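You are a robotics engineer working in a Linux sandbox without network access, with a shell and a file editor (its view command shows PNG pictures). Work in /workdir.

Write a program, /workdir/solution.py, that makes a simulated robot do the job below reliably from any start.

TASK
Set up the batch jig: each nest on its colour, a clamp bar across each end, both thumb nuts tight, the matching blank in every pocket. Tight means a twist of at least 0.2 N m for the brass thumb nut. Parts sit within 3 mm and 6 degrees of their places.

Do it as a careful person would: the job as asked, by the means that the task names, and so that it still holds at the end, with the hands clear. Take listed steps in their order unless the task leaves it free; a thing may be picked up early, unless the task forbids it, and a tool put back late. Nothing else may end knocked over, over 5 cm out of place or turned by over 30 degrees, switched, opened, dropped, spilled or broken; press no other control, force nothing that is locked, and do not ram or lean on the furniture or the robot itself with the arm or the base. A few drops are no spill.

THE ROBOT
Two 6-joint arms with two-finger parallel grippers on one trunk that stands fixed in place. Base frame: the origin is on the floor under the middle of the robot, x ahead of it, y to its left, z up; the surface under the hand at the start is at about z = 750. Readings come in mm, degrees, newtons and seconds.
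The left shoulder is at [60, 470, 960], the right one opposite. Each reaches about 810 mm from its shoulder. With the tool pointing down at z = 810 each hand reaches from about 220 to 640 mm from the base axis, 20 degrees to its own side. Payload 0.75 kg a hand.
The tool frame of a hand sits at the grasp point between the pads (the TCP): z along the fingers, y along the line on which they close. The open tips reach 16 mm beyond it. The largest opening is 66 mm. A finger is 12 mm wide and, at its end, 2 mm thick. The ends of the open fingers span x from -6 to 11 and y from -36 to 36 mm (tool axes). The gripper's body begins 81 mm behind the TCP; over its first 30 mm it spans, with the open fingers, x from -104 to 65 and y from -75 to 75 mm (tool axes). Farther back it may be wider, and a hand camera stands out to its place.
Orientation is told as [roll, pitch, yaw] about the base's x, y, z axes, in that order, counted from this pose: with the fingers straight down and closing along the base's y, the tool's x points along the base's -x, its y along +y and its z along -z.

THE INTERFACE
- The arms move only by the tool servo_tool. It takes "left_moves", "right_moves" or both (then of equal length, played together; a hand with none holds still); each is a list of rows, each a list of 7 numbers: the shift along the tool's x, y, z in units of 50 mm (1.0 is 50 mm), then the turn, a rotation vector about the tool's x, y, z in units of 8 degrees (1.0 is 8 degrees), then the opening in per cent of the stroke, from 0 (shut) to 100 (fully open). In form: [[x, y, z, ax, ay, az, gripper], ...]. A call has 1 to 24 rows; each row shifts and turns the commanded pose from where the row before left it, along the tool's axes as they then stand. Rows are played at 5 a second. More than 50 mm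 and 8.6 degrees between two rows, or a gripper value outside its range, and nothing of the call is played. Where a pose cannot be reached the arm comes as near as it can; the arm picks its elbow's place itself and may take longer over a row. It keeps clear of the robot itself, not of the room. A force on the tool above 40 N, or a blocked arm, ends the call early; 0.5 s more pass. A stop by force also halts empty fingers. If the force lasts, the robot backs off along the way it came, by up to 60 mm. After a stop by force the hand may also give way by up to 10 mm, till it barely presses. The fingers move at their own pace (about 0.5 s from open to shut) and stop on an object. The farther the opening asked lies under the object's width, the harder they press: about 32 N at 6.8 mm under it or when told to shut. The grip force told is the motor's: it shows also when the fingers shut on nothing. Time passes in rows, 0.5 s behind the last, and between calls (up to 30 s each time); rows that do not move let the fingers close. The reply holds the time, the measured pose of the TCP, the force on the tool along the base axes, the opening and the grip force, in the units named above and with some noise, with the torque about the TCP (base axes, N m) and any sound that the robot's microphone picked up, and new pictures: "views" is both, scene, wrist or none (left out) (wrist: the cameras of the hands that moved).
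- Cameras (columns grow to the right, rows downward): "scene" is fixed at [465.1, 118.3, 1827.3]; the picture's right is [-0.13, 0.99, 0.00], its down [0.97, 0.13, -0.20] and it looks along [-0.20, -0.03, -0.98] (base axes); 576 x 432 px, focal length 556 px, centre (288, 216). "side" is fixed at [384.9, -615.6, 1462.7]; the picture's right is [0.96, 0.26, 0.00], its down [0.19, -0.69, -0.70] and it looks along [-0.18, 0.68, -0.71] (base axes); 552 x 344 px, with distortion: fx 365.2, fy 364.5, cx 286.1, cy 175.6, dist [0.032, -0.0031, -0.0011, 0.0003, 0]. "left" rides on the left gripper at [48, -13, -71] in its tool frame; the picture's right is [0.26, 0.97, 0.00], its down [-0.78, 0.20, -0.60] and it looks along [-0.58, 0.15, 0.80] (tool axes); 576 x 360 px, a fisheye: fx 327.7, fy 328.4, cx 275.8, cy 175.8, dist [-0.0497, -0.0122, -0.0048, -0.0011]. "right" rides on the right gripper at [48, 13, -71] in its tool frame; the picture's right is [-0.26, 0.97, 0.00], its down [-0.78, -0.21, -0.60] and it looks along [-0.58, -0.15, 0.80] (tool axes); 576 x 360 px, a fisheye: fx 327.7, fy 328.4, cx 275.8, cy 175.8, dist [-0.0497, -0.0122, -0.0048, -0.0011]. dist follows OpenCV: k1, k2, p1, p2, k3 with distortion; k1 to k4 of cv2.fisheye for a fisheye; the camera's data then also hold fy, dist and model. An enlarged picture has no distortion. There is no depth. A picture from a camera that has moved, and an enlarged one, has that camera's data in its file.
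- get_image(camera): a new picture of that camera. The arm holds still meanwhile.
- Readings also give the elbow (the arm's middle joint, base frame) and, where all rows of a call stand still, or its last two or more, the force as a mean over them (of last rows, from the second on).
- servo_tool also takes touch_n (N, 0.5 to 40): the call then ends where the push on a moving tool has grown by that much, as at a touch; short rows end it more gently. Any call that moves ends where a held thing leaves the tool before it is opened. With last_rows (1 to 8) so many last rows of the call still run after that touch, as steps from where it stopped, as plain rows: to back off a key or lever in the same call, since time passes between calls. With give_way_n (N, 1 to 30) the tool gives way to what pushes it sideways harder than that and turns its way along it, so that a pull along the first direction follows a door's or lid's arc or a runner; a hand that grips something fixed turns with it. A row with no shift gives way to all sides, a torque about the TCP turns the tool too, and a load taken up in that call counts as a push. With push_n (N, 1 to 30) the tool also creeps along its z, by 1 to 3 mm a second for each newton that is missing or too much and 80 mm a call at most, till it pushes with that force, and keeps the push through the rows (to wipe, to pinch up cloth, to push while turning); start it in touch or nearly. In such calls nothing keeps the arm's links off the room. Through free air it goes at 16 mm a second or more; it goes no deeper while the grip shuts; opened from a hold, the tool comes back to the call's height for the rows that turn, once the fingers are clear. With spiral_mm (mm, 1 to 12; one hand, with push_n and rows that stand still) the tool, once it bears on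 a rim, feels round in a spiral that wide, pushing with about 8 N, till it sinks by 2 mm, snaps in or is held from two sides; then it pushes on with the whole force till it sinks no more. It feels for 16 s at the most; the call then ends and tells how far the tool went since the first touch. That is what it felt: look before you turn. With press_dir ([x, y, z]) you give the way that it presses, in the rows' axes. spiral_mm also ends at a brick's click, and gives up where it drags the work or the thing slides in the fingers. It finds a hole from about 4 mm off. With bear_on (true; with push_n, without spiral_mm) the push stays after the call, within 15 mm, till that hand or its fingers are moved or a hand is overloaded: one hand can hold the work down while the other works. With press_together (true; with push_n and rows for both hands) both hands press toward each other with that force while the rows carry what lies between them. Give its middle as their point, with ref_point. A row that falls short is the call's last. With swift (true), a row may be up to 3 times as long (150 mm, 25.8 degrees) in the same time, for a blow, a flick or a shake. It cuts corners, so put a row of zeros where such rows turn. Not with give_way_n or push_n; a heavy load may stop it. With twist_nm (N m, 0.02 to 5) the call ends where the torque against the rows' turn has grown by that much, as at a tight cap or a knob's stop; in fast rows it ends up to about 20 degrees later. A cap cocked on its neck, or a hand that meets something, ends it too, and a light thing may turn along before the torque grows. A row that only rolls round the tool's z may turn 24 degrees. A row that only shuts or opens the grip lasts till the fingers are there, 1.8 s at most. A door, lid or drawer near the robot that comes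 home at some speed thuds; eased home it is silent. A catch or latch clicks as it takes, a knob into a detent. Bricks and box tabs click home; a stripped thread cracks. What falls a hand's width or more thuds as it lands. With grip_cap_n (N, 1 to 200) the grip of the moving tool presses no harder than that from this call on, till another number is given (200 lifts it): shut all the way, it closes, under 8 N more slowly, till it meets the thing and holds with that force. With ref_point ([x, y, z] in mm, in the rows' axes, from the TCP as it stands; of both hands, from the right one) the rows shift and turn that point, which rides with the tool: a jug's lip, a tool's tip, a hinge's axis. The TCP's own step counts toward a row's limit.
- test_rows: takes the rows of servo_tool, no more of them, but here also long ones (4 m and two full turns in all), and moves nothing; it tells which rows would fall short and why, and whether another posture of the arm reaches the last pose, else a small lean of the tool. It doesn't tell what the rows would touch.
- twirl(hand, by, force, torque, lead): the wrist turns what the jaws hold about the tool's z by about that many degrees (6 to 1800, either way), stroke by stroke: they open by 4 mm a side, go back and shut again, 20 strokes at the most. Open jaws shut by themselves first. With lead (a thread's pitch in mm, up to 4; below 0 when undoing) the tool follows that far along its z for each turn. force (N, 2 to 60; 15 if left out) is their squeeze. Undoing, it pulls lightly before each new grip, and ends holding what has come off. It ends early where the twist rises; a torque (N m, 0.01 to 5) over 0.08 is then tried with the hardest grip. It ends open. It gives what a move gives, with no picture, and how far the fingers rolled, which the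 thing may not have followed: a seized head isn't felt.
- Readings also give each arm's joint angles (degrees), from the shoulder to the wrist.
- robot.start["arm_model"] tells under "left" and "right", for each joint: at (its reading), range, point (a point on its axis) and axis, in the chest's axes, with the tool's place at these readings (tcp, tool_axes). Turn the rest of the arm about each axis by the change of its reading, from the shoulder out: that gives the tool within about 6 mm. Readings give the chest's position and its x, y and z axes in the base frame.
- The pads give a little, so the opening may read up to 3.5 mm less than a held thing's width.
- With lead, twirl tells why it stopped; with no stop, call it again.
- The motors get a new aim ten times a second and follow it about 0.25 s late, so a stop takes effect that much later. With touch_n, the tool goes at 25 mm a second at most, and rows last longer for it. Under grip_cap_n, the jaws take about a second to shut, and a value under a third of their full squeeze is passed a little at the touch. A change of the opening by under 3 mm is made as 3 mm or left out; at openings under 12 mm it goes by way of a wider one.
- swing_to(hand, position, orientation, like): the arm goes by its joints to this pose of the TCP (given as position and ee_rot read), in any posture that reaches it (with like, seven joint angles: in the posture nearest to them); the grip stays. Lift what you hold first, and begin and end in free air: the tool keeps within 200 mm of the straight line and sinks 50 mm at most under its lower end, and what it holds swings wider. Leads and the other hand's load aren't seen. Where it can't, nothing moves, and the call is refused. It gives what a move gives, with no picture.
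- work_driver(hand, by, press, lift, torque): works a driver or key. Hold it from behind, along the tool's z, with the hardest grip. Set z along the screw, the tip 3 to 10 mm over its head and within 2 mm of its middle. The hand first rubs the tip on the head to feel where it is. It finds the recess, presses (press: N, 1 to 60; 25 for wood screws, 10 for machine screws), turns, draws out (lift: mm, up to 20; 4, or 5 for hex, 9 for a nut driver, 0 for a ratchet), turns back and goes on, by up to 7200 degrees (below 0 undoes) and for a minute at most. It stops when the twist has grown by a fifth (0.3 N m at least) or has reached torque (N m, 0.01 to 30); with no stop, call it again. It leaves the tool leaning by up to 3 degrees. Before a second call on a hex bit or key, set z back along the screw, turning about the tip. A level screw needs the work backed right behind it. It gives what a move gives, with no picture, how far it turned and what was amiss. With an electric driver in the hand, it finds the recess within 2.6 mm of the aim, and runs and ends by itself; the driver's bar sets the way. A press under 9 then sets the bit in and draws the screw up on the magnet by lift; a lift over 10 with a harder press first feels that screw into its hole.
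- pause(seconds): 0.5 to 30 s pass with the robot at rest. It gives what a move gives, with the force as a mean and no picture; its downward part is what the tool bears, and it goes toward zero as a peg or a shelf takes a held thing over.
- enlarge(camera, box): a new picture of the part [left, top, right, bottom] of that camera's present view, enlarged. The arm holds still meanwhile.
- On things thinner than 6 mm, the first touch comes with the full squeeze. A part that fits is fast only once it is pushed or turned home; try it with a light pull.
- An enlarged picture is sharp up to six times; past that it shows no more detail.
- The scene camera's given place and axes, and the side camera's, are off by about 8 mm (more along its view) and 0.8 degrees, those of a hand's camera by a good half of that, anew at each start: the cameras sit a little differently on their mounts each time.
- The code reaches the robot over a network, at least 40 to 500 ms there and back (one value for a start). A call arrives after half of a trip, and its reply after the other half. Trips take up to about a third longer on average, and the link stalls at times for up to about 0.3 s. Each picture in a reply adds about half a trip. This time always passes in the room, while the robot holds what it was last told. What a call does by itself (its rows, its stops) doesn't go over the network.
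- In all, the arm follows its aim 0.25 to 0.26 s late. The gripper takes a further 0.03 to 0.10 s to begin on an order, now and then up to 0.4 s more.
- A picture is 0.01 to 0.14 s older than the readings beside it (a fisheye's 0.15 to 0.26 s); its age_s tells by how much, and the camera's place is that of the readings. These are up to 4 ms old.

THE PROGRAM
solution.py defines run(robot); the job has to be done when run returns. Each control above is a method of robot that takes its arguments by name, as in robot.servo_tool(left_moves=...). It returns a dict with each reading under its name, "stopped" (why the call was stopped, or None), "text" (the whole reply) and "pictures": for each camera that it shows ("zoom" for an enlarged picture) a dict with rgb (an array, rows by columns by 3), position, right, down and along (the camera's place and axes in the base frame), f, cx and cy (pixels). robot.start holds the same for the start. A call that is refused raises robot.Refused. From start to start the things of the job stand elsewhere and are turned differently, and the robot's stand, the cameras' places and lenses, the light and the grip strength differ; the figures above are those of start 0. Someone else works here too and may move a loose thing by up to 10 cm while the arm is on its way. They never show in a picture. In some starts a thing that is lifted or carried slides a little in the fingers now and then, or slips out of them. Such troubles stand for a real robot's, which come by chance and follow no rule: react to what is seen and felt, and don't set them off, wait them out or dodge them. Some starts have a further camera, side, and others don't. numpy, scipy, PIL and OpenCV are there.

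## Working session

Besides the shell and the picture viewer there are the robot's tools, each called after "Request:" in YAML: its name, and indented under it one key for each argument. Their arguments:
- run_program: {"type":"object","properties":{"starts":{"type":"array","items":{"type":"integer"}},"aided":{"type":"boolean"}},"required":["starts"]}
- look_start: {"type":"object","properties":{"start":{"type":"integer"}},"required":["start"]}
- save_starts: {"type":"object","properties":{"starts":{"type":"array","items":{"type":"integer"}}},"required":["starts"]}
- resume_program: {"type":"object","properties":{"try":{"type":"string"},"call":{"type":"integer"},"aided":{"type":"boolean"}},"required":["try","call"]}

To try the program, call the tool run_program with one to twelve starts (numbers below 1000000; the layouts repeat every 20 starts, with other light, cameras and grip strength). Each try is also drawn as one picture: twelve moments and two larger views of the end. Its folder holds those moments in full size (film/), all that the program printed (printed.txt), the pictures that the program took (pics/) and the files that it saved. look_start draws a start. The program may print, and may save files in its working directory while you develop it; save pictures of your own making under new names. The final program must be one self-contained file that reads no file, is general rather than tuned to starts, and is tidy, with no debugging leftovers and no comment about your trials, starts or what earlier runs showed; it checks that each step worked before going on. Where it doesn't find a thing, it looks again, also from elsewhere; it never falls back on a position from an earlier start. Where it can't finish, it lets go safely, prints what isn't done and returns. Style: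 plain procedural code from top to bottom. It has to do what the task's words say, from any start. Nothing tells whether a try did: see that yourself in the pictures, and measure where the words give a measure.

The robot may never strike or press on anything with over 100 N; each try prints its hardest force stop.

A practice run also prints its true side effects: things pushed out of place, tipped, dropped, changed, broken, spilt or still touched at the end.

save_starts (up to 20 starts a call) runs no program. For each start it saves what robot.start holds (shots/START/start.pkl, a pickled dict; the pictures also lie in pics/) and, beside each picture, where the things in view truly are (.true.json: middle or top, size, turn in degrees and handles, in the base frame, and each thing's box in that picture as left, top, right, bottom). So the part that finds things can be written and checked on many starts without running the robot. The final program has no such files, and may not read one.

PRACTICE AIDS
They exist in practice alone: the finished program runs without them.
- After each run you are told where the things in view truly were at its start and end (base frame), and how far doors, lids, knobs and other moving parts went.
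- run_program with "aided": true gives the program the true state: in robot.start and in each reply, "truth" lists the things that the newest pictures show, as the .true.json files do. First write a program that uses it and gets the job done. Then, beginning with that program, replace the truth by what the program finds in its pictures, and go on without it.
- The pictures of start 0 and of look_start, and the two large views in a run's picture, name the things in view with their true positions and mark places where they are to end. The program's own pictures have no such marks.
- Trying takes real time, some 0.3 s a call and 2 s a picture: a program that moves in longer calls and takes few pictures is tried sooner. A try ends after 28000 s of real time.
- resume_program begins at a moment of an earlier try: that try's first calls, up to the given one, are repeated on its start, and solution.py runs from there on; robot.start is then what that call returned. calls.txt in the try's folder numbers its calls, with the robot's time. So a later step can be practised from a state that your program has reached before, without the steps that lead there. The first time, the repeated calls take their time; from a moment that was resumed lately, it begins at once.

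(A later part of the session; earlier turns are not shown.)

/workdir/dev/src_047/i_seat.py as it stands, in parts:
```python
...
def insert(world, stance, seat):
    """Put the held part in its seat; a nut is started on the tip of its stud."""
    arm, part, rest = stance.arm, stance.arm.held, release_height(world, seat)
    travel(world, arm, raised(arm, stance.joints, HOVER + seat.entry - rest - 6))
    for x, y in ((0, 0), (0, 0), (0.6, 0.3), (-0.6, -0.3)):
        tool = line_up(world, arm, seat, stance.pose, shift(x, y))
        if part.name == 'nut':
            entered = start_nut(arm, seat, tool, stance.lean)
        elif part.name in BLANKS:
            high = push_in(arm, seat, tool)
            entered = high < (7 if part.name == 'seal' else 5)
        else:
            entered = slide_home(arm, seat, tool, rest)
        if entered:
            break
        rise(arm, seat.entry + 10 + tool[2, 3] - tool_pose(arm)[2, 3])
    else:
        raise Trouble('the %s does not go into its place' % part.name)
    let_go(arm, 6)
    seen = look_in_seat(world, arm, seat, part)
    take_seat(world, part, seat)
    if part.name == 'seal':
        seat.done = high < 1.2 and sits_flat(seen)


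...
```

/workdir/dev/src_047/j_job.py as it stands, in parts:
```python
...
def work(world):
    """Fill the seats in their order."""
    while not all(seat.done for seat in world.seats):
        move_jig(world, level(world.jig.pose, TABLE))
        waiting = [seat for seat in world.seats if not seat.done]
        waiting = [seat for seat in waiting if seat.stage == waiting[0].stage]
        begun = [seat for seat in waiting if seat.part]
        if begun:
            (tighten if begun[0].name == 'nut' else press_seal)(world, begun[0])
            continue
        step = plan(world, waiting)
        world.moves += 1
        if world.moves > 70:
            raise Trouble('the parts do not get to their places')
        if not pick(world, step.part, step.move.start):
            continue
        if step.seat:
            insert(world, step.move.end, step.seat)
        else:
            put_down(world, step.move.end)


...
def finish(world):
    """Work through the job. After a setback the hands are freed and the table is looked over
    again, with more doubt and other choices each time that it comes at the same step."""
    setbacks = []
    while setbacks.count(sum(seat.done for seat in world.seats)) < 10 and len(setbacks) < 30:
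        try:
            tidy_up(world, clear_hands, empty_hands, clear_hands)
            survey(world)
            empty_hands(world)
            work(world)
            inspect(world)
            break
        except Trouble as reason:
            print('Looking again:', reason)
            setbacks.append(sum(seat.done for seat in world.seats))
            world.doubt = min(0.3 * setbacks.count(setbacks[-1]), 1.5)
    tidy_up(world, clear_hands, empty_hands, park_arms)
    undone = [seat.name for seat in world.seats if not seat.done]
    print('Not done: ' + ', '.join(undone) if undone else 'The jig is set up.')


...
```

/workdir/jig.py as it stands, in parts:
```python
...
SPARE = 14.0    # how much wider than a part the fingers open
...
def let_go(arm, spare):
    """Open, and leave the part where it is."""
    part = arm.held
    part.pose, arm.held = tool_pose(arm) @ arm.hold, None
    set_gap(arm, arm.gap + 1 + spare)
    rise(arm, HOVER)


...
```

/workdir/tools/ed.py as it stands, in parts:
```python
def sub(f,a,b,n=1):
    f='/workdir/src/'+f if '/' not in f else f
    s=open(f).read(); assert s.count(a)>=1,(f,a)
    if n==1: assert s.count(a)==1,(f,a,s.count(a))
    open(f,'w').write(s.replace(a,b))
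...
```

```bash
cd /workdir && cat src/h_handle.py && sed -n 1,200p src/d_arms.py
```

```text
# ---------------------------------------------------------------- taking and putting down

def locate(world, arm, part):
    """Find a loose part under the hand; tells whether it still lies where it was thought to.
    A faint one, of the table's own colour, passes if nothing near it looks nearly as likely."""
    view, old, screens = past_hand(arm, hand_view(arm)), part.pose, assembly(world)
    if part.astray:
        found = [judge(view, part.name, shift(x, y) @ old, [3] * 6, screens, 6)
                 for x, y in itertools.product((-5, 0, 5), repeat=2)]
        if part.name in LONG:
            found = [jiggle(view, max(found, key=lambda f: f.evidence), screens, world.dice, 80)]
        found = [come_to_rest(view, f, height_map(world, 0, [part]), screens) for f in found]
    else:
        others = [p for p in world.parts if p is not part and not p.seat]
        play = (3, 3, 1, 0.5, 0.5, 3) if part.name in LONG else (3, 3, 0.7, 0.15, 0.15, 3)
        found = [judge(view, part.name, f.pose @ rest, play) for rest in KINDS[part.name].rests[::2]
                 for f in sightings(view, part.name, old[:2, 3] - 20, old[:2, 3] + 20, 3, others)]
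    best = max(found, key=lambda f: f.score, default=None)
    rival = max((f.score for f in found if apart(f.pose, best.pose) > 5), default=1)
    least = 0.42 if part.astray else 0.5 if part.name == 'nut' else np.clip(1.5 * rival, 0.3, 0.42)
    if not best or best.score < least:
        raise Trouble('the %s is not where it was' % part.name)
    part.pose, part.astray = nearest_alike(part.name, best.pose, old), is_astray(best.pose)
    moved = to_six(inv(old) @ part.pose)
    return norm(moved[:3]) < 8 and norm(moved[3:]) < 10


def overlook(arm, grip):
    """The posture over a grip; a hand that has its camera underneath draws back to see the part."""
    over = raised(arm, grip, HOVER)
    pose = tool_pose(arm, over)
    back = postures(arm, pose @ shift(20, 0, -20)) if pose[2, 0] < -0.55 else []
    return next((q for q in back if abs(q - over).max() < 30 and off_stand(arm, q, hand_points(arm.gap)) > 3), over)


def grips(arm, width, astray=False):
    return (-8 if astray else -3) < arm.gap - width < 4.5


def pick(world, part, stance):
    """Lift a part; gives False, with the hand empty, if it has been moved."""
    arm = stance.arm
    park_arms(world, but=arm)
    set_gap(arm, stance.gap)
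    part.pose = stance.pose
    world.misled.append(part.pose)
    travel(world, arm, overlook(arm, stance.joints))
    if not locate(world, arm, part):
        return False
    tool = part.pose @ stance.take
    depth = outline_points(bodies(part.name, part.pose))[:, 2].max() - apply(tool, hand_points(0))[:, 2].min()
    approach(arm, shift(z=min(depth + 4, 30)) @ tool, 1.3)
    if lower(arm, tool) > 3:
        raise Trouble('something is in the way of the fingers at the %s' % part.name)
    world.handled.add(part.name)
    set_gap(arm, 0)
    if not grips(arm, stance.width, part.astray):
        set_gap(arm, stance.gap)
        raise Trouble('the fingers missed the %s' % part.name)
    miss = (inv(tool) @ tool_pose(arm))[:3, 3] * [1, 0, 1]
    world.misled.pop()
    if not part.astray:
        world.vacated.append((part.name, level(part.pose, TABLE)))
    arm.held, arm.origin, arm.tried = part, stance, []
    arm.hold = arm.taken = shift(*-miss) @ inv(stance.grip)
    rise(arm, HOVER)
    return True


def measure_hold(world, arm, view):
    """How the part sits in the fingers, unless something on the jig hides it. It has slid or swung
    between the pads only if that explains the picture clearly better than the way it was taken."""
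    name, tool = arm.held.name, view.pose @ inv(arm.mount)
    if not grips(arm, arm.origin.width):
        raise Trouble('the %s has slipped' % name)
    if hidden(view, outline_points(bodies(name, tool @ arm.hold)), assembly(world)).mean() > 0.2:
        return

    def attempt(hold, play):
        return fit(view, bodies(name, tool @ hold), tool @ hold, play, fingers(tool, arm.gap))

    best = attempt(arm.taken, (1, 0.4, 1.5, 0.5, 0.5, 0.5))
    if best.share < 0.8:
        slides = [attempt(shift(PAD + x, 0, 14 + z) @ turn('y', a) @ shift(-PAD, 0, -14) @ arm.taken,
                          (2, 0.5, 2, 0.7, 3, 0.7))
                  for x, z, a in itertools.product((-3, 3), (-3, 1, 5), (-7, 0, 7))]
        gains = [min(1, f.count / (best.count + 1)) * (f.share - 0.3) - (best.share - 0.3) for f in slides]
        if max(gains) > 0.15:
            best = slides[np.argmax(gains)]
            arm.taken = inv(tool) @ best.pose
    if best.share < 0.4:
        raise Trouble('the %s does not show in the fingers' % name)
    arm.hold = inv(tool) @ best.pose


def let_go(arm, spare):
    """Open, and leave the part where it is."""
    part = arm.held
    part.pose, arm.held = tool_pose(arm) @ arm.hold, None
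    set_gap(arm, arm.gap + 1 + spare)
    rise(arm, HOVER)


def put_down(world, stance):
    """Set the held part on a bare place; the table straightens one that has swung in the fingers.
    Next to its stand the robot may refuse to press it down."""
    arm, part, tool = stance.arm, stance.arm.held, stance.pose @ stance.take
    arm.tried.append(stance.pose)
    travel(world, arm, raised(arm, stance.joints, HOVER))
    approach(arm, shift(z=12) @ tool, 3)
    with contextlib.suppress(Trouble):
        for z in (3, -2, -5):
            if lower(arm, shift(z=z) @ tool) > 1.5:
                break
    if tool_pose(arm)[2, 3] > tool[2, 3] + 11:
        raise Trouble('something lies where the %s was to go' % part.name)
    let_go(arm, SPARE - 4)
    part.astray = tilt(stance.pose) > 45
    part.pose = stance.pose if part.astray else level(part.pose, TABLE)


def set_aside(world, arm):
    """Get rid of the held part, so that it can be taken anew: on a spot that has not been tried
    in vain, and failing that, where it was."""
    name, key = arm.held.name, arm.origin.key
    options = (stances(world, name, spot, [key[1:]], SPARE, [arm.held]).get(key)
               for rest in KINDS[name].rests for spot in free_spots(world, arm.held, 40, rest)
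               if all(apart(spot, other) > 30 for other in arm.tried))
    park_arms(world, but=arm)
    put_down(world, next(filter(None, options), arm.origin))


# ---------------------------------------------------------------- arms

UPPER_ARM, CRANK = np.hypot(300, 59.55), np.degrees(np.arctan2(59.55, 300))
FOREARM, HAND = 300.0, 199.6
LOWEST = np.array([-160, -95, 16, -170, -102, -172])
HIGHEST = np.array([160, 68.5, 168, 170, 122, 172])
DOWN = np.diag([-1.0, 1, -1, 1])
# A joint hangs off its aim by about SAG and stops short of it by about BAND; SLACK takes it
# well back through that play.
SAG = np.array([0, -1.15, -0.55, 0, 0, 0])
BAND = np.array([0.25, 0.7, 0.42, 0.13, 0.1, 0.3])
SLACK = np.array([1.0, 2.2, 1.5, 1.0, 1.0, 1.3])


def shoulder(side):
    return np.array([60.0, -470 * side, 960])


def forward(side, q):
    return (shift(*shoulder(side)) @ turn('z', side * q[0]) @ turn('y', q[1] + CRANK)
            @ shift(z=UPPER_ARM) @ turn('y', q[2] - CRANK - 90) @ shift(x=FOREARM)
            @ turn('x', side * q[3]) @ turn('y', q[4]) @ turn('x', side * q[5])
            @ shift(x=HAND) @ turn('y', 90))


def inverse(side, pose):
    """The two postures, one for each bend of the wrist, that give this pose of the tool."""
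    x, y, z = pose[:3, 3] - HAND * pose[:3, 2] - shoulder(side)
    cosine = (x * x + y * y + z * z - UPPER_ARM ** 2 - FOREARM ** 2) / (2 * UPPER_ARM * FOREARM)
    if abs(cosine) > 1:
        return []
    bend = np.arccos(cosine)
    lift = np.arctan2(np.hypot(x, y), z) - np.arctan2(FOREARM * np.sin(bend), UPPER_ARM + FOREARM * cosine)
    swivel, lift, bend = np.degrees([np.arctan2(y, x), lift, bend])
    w = (turn('z', swivel) @ turn('y', lift + bend - 90)).T @ pose @ turn('y', -90)
    return [np.r_[side * swivel, lift - CRANK, bend + CRANK, np.degrees([
        side * np.arctan2(s * w[1, 0], -s * w[2, 0]), s * np.arccos(np.clip(w[0, 0], -1, 1)),
        side * np.arctan2(s * w[0, 1], s * w[0, 2])])] for s in (1, -1)]


def make_arm(robot, name, side):
    mount = shift(48, 12.8 * side, -70.8) @ turn('z', 90 + 14.83 * side) @ turn('x', -36.62)
    arm = Record(robot=robot, name=name, side=side, drawn_mount=mount, mount=mount,
                 offsets=np.zeros(6), base=np.zeros(3), calibrated=False, sag=SAG,
                 held=None, hold=None, taken=None, origin=None, tried=[])
    note(arm, robot.start)
    arm.aim = arm.joints
    return arm


def note(arm, reply):
    """Take over the arm's readings; the pose is read more finely than the joints."""
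    axes = Rotation.from_euler('xyz', reply[arm.name + '_ee_rot'], degrees=True).as_matrix()
    rough = np.delete(reply[arm.name + '_joint angles'], 2)
    fine = inverse(arm.side, frame(axes, reply[arm.name + '_position']) @ DOWN)
    arm.joints = next((q for q in fine if abs(q - rough).max() < 3), rough)
    arm.gap = reply[arm.name + '_finger_gap']
    arm.moment = np.array(reply[arm.name + '_moment'])


def tool_pose(arm, q=None):
    """Where the tool truly is at these readings of the joints, or at the present ones."""
    return shift(*arm.base) @ forward(arm.side, (arm.joints if q is None else q) + arm.offsets)


def postures(arm, pose):
    found = [q - arm.offsets for q in inverse(arm.side, shift(*-arm.base) @ pose)]
    return [q for q in found if (q > LOWEST).all() and (q < HIGHEST).all()]


def posture(arm, pose, like=None):
    """The joint readings for this pose that are nearest to the given or the present ones."""
    like = arm.joints if like is None else like
    found = [q for q in postures(arm, pose) if abs(q - like).max() < 100]
    if not found:
        raise Trouble('the %s arm cannot get there' % arm.name)
    return min(found, key=lambda q: abs(q - like).max())


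def command(arm, control, **arguments):
    try:
        reply = control(**arguments)
    except arm.robot.Refused as reason:
        raise Trouble('a move was refused: %s' % reason)
    note(arm, reply)
    if reply['stopped']:
        arm.aim = arm.joints
    return reply


def swing(arm, target):
    """Move by the joints; a long way that is refused is gone in halves."""
    pose = forward(arm.side, target)
    angles = Rotation.from_matrix((pose @ DOWN)[:3, :3]).as_euler('xyz', degrees=True)
    try:
        reply = command(arm, arm.robot.swing_to, hand=arm.name, position=pose[:3, 3].tolist(),
                        orientation=angles.tolist(), like=np.insert(target, 2, 0).tolist())
    except Trouble:
        if abs(target - arm.joints).max() < 40:
            raise
        swing(arm, (target + arm.joints + arm.sag) / 2)
        return swing(arm, target)
    if reply['stopped']:
        raise Trouble('the %s arm was %s' % (arm.name, reply['stopped']))
    arm.aim = target


def play_rows(arm, rows, **options):
    """Gives the reason for which the rows were stopped, if they were."""
    return command(arm, arm.robot.servo_tool, views='none', **options, **{arm.name + '_moves': rows})['stopped']


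def glide(arm, way):
    """Go through a list of postures, one row for each, with the fingers shut."""
    poses = [forward(arm.side, q) for q in [arm.aim] + [q + arm.sag for q in way]]
    rows = [[*(to_six(inv(a) @ b) / np.repeat([50, 8], 3)).tolist(), 0.0] for a, b in zip(poses, poses[1:])]
    for k in range(0, len(rows), 24):
        if stopped := play_rows(arm, rows[k:k + 24]):
            raise Trouble('the %s arm was %s' % (arm.name, stopped))
    arm.aim = way[-1] + arm.sag


def set_gap(arm, gap):
    play_rows(arm, [[0.0] * 6 + [float(min(1.5 * gap + 0.7, 100)) if gap else 0.0]])


def approach(arm, pose, tolerance=1.0, tries=3):
    """Come down to the pose with every joint moving the way it does in a descent, and lead
    each by what it stopped short, so that friction leaves the tool where it should be."""
    want = posture(arm, pose)
    above = posture(arm, shift(z=10) @ pose, want)
    way = np.where(abs(want - above) > 0.1, np.sign(want - above), np.sign(want - arm.joints))
    for _ in range(tries):
        arm.lead = arm.sag + way * BAND
        if ((want - arm.joints) * way < -0.1).any() or tool_pose(arm)[2, 3] < pose[2, 3] + 10:
            swing(arm, above + arm.lead - way * SLACK)
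        swing(arm, want + arm.lead)
        miss = to_six(inv(pose) @ tool_pose(arm))
        arm.sag = np.clip(arm.sag + (want - arm.joints) * (0.35 if norm(miss[:3]) < 1.2 else 0.8), SAG - 1, SAG + 1)
        if norm(miss[:3]) < tolerance and norm(miss[3:]) < tolerance:
            break
    if norm(miss[:3]) > 6:
        raise Trouble('something is in the way of the %s hand' % arm.name)


def lower(arm, pose):
    """Go on down after an approach; gives how far above the pose the tool stays."""
    swing(arm, posture(arm, pose) + arm.lead)
    return tool_pose(arm)[2, 3] - pose[2, 3]


def rise(arm, height):
    """Go straight up: the aims are first taken across the joints' play."""
    here, target = arm.joints, raised(arm, arm.joints, height)
    way = np.where(abs(target - here) > 0.01 * height, np.sign(target - here), 0)
    swing(arm, here + 0.15 * (target - here) + arm.sag + way * BAND)
    swing(arm, target + arm.sag + way * BAND)


def raised(arm, q, height):
    """The posture that much higher, drawn in a little where the arm is too short for it."""
    pose = shift(z=height) @ tool_pose(arm, q)
    inward = (shoulder(arm.side) - pose[:3, 3]) * [1, 1, 0]
    for share in (0, 0.01, 0.02, 0.04, 0.08, 0.15):
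        for other in postures(arm, shift(*share * inward) @ pose):
            if abs(other - q).max() < 70:
                return other
    return q - [0, height / 8, 0, 0, 0, 0]


def hand_view(arm):
    command(arm, arm.robot.pause, seconds=0.5)
    picture = arm.robot.get_image(camera=arm.name)['pictures'][arm.name]
    return make_view(picture, tool_pose(arm) @ arm.mount)


# ---------------------------------------------------------------- keeping clear

MAP_CORNER, MAP_CELLS, MAP_CELL = np.array([0.0, -900]), (450, 900), 2.0
STAND_EDGE, STAND_TOP = 173.0, 839.0      # the plate that carries the arms


def far_side(thing):
    return outline_points(bodies(thing.name, thing.pose))[:, 0].max()


def far_edge(world):
    """Behind the jig and the row of its parts stand things that are not the job's."""
    return far_side(world.jig) + world.overhang


def height_map(world, margin, without=()):
    """How high the things on the table reach, each widened by margin. Whatever may stand behind the
    job's things and well to their sides is counted as walls; in doubt they yield to a part left out."""
    heights = np.full(MAP_CELLS, TABLE, np.float32)
    edge = max([far_edge(world)] + [far_side(part) for part in without if part and world.doubt > 0.5])
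    for behind, height in ((22, 25), (32, 45), (220, 300)):
        heights[int((edge + behind + 10 * world.doubt - MAP_CORNER[0]) / MAP_CELL):] = TABLE + height
    ys = MAP_CORNER[1] + MAP_CELL * np.arange(MAP_CELLS[1])
    heights[:, (ys < world.bounds[0][1] - 200) | (ys > world.bounds[1][1] + 200)] = TABLE + 200
```

```bash
cd /workdir && grep -n "SPARE" src/*.py | head -30 && grep -n "nut" src/b_shapes.py src/g_plan.py && sed -n 1,125p src/g_plan.py
```

```text
src/f_survey.py:34:                           borderMode=cv2.BORDER_TRANSPARENT)
src/g_plan.py:6:SPARE = 14.0    # how much wider than a part the fingers open
src/g_plan.py:99:        return stances(world, name, pose, keys, SPARE, [part], skews=skews, spare=3)
src/g_plan.py:100:    return (stances(world, name, part.pose, keys, SPARE, [part], skews=skews)
src/h_handle.py:117:    let_go(arm, SPARE - 4)
src/h_handle.py:126:    options = (stances(world, name, spot, [key[1:]], SPARE, [arm.held]).get(key)
src/i_seat.py:184:    points, runs = hand_points(KINDS['nut'].width + SPARE), [[]]
src/i_seat.py:199:    set_gap(arm, KINDS['nut'].width + SPARE)
src/i_seat.py:226:    nut, stance = seat.part, hover_over(world, seat, SPARE, range(-21, 22, 3))
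src/i_seat.py:244:    set_gap(arm, KINDS['nut'].width + SPARE)
src/b_shapes.py:100:def nut_kind():
src/b_shapes.py:122:    'nut': nut_kind(),
src/b_shapes.py:141:    if tilt(pose) > 45 and name != 'nut':
src/g_plan.py:16:    that stands on edge by its faces. A nut is taken on the tool's axis, the rest in the middle
src/g_plan.py:28:            @ shift(0 if name == 'nut' else -PAD, 0, -14))
src/g_plan.py:79:    return 10.5 if 'nest' in seat.name and beside else seat.entry - 0.5 if seat.name == 'nut' else 0.0
src/g_plan.py:168:    yield from (route_to_table(world, part, goal=1) for part in loose if part.name == 'nut' and tilt(part.pose) > 135)
# ---------------------------------------------------------------- choosing arm and grip

HOVER = 42.0
LEANS = (0, 8, -8, 16, -16, 23, -23, 29, -29, 35, 40)
STEEP = (45, -45, 90, -90, 135, -135, 180, 270, -270)       # for fallen parts; 270: by their ends
SPARE = 14.0    # how much wider than a part the fingers open
# A hand that is canted sideways tips the part into line as it shuts; a part that is turned
# over with the hand eased off its lean tips the rest of the way as it is set down.
CANTS = [shift(z=2) @ turn('x', angle) for angle in (10, -10)]
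EASES = [shift(z=12) @ turn('y', angle) @ shift(z=-12) for angle in (10, -10)]


def grip_pose(name, style, lean, offset):
    """The tool's pose in the frame of a part that it grips, leaning about the closing line.
    A part is taken by its sides; a fallen nest also by the web between two pockets, and a long part
    that stands on edge by its faces. A nut is taken on the tool's axis, the rest in the middle
    of the pads. A hexagon that lies on a flat can only be taken across its corners."""
    if style == 'web':
        return shift(offset) @ turn('z', 90) @ grip_pose(name, 'sides', lean, 0)
    if style == 'faces':
        return inv(KINDS[name].rests[1]) @ shift(z=KINDS[name].width - 8) @ grip_pose(name, 'sides', lean, offset)
    if lean in STEEP:
        height, roll = (KINDS[name].height / 2, 90) if abs(lean) > 180 else (12.5 + 2 * np.cos(np.radians(lean)), 0)
        return (turn('z', 30 * (name == 'hexagon')) @ shift(z=height) @ turn('y', -lean) @ DOWN
                @ turn('z', roll) @ shift(-PAD, 0, -10.5))
    height = KINDS[name].pinch + 5 * abs(np.sin(np.radians(lean))) + 2 * np.cos(np.radians(lean))
    return (shift(offset if lean >= 0 else -offset, 0, height) @ turn('y', -lean) @ DOWN
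            @ shift(0 if name == 'nut' else -PAD, 0, -14))


def grip_keys(name, leans=LEANS, style='sides'):
    offsets = (-23.5, 23.5) if style == 'web' else KINDS[name].offsets
    return [(style, lean, offset) for lean in leans for offset in offsets if style == 'sides' or abs(lean) < 25]


def strain(q):
    """How awkward a posture is: a stretched arm, a straight or a twisted wrist."""
    return ((max(0, 42 - q[2]) / 20) ** 2 + (max(0, q[1] - 60) / 4) ** 2 + (max(0, 40 - abs(q[4])) / 18) ** 2
            + (q[3] / 110) ** 2 + 0.5 * (q[4] < 0) + (q[5] / 450) ** 2 + (max(0, abs(q[5]) - 150) / 15) ** 2)


def stances(world, name, pose, keys, opening, without, lift=0.0, skews=(), spare=0):
    """For each arm and grip, the best way to have the hand on a part that lies at this pose,
    or within spare of it; skews: how the hand may be off the grip, if it has to. A part that
    is held by its faces is put down half tipped over, and falls flat."""
    maps = [height_map(world, margin, without) for margin in (spare + 2 * (world.doubt < 1), 6, 12)]
    table, edge = {}, shift(y=-KINDS[name].width / 2)
    for arm, (style, lean, offset) in itertools.product(world.arms, keys):
        if norm(shoulder(arm.side)[:2] - pose[:2, 3]) > 645 + 3.5 * abs(lean) + abs(offset):
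            continue
        key, grip, options = (arm.name, style, lean, offset), grip_pose(name, style, lean, offset), []
        width = {'web': 22, 'faces': 10}.get(style, KINDS[name].width)
        points, takes = hand_points(width + opening), [grip] + [skew @ grip for skew in skews]
        if style == 'faces' and tilt(pose) < 45:
            takes = [edge @ turn('x', 48) @ inv(edge) @ grip]
        for way, take in itertools.product(alike(name, pose), takes):
            tool = shift(z=lift) @ way @ take
            if tool[2, 2] < -0.6 and abs(tool[2, 1]) < (0.7 if style == 'faces' else 0.45):
                cost = 20 * tool[2, 1] ** 2 + 0.3 * (take is not grip) + 0.5 * (style == 'web')
                options += [(cost + strain(q) + world.doubt * world.dice.random(), way, take, tool, q)
                            for q in postures(arm, tool)
                            if q[1] < 66 - spare / 2 and q[2] > 22 + spare and abs(q[4]) > 14 + spare]
        for cost, way, take, tool, q in sorted(options, key=lambda option: option[0]):
            if key in table and table[key].cost < cost:
                break
            hand = apply(tool, points)
            high = [h for h in postures(arm, shift(z=HOVER + 18 + 5 * spare) @ tool) if abs(h - q).max() < 45]
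            if high and headroom(maps[0], hand) > 0 and (room := off_stand(arm, q, points)) > spare:
                cost += 1.5 * (room < 5) + sum(p for p, m in zip((1.0, 0.3), maps[1:]) if headroom(m, hand) < 0)
                if key not in table or cost < table[key].cost:
                    table[key] = Record(arm=arm, key=key, lean=lean, offset=offset, cost=cost, pose=way, grip=grip,
                                        take=take, joints=q, width=width, gap=width + opening)
    return table


def release_height(world, seat):
    """A nest next to a seated one is let go above it, and slides down its pins."""
    beside = [s for s in world.seats if s.part and 'nest' in s.name and apart(s.pose, seat.pose) < 50]
    return 10.5 if 'nest' in seat.name and beside else seat.entry - 0.5 if seat.name == 'nut' else 0.0


def seat_stances(world, seat):
    strays = [part for part in world.parts if part.name == seat.name and part.astray]
    return stances(world, seat.name, world.jig.pose @ seat.pose, grip_keys(seat.name), 5, strays,
                   release_height(world, seat))


def part_stances(world, part, pose=None):
    """Stances for a part at another pose, or where it lies; if it is hemmed in, with a narrower opening."""
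    name, tipped_over = part.name, part.astray and tilt(part.pose) > 45
    keys, skews = grip_keys(name), CANTS if pose is None and (part.astray or part.pose[0, 3] < STAND_EDGE + 90) else ()
    if tipped_over and name in LONG:
        keys = grip_keys(name, style='faces')
    elif tipped_over:
        keys, skews = grip_keys(name, STEEP), [*skews, *EASES]
    if 'nest' in name and (part.astray or world.doubt):
        keys += grip_keys(name, style='web')
    if pose is not None:
        return stances(world, name, pose, keys, SPARE, [part], skews=skews, spare=3)
    return (stances(world, name, part.pose, keys, SPARE, [part], skews=skews)
            or stances(world, name, part.pose, keys, 5, [part], skews=skews))


def best_move(start, end, care):
    """The cheapest grip that serves at both ends; care weighs the end."""
    moves = [Record(cost=start[key].cost + care * (there.cost + min(abs(there.lean) / 32, 1.3) ** 2
                                                   + (there.offset / 36) ** 2), start=start[key], end=there)
             for key, there in end.items() if key in start]
    return min(moves, key=lambda move: move.cost, default=Record(cost=np.inf))


def stretch(name, pose):
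    """How far the wrist that is worse off has to reach for a part; a hand leans along a long one."""
    leans = (-120, 120) if name in LONG else (0,)
    return max(min(norm((shoulder(side) - apply(pose, np.array([lean, 0, 0])))[:2]) for lean in leans)
               for side in (1, -1))


def free_spots(world, part, count, rest=np.eye(4), beyond=0):
    """Bare places among the job's things, or where such a part lay; those that both arms reach best
    come first. A part on its side may roll, and is kept away from the table's near edge."""
    heights, (low, high), rolls = height_map(world, 12, [part]), world.bounds, 45 < tilt(rest) < 135
    points, spots = outline_points(bodies(part.name, shift(z=0.5) @ rest)), []
    symmetry, low = (360, low + [30, 0]) if rolls else (KINDS[part.name].symmetry, low)
    angles = range(0, symmetry or 1, 45 if symmetry in (90, 360) else 15 if symmetry == 180 else 30)
```

```bash
cd /workdir && python - <<'E'
import sys
sys.path.insert(0,'tools')
from ed import sub
sub('src/i_seat.py', "    let_go(arm, 6)\n", "    let_go(arm, SPARE if part.name == 'nut' else 6)\n")
sub('src/j_job.py', "world.moves > 70", "world.moves > 100")
sub('src/j_job.py', "for seat in world.seats)) < 10 and len(setbacks) < 30", "for seat in world.seats)) < 18 and len(setbacks) < 45")
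E
python tools/build.py && diff jig.py dev/jig_047.py; cp jig.py dev/jig_054.py && cp -r src dev/src_054 && cp jig.py solution.py && python -c "import solution; print('ok')"
```

```text
1653c1653
<     let_go(arm, SPARE if part.name == 'nut' else 6)
---
>     let_go(arm, 6)
1791c1791
<         if world.moves > 100:
---
>         if world.moves > 70:
1852c1852
<     while setbacks.count(sum(seat.done for seat in world.seats)) < 18 and len(setbacks) < 45:
---
>     while setbacks.count(sum(seat.done for seat in world.seats)) < 10 and len(setbacks) < 30:
ok
```

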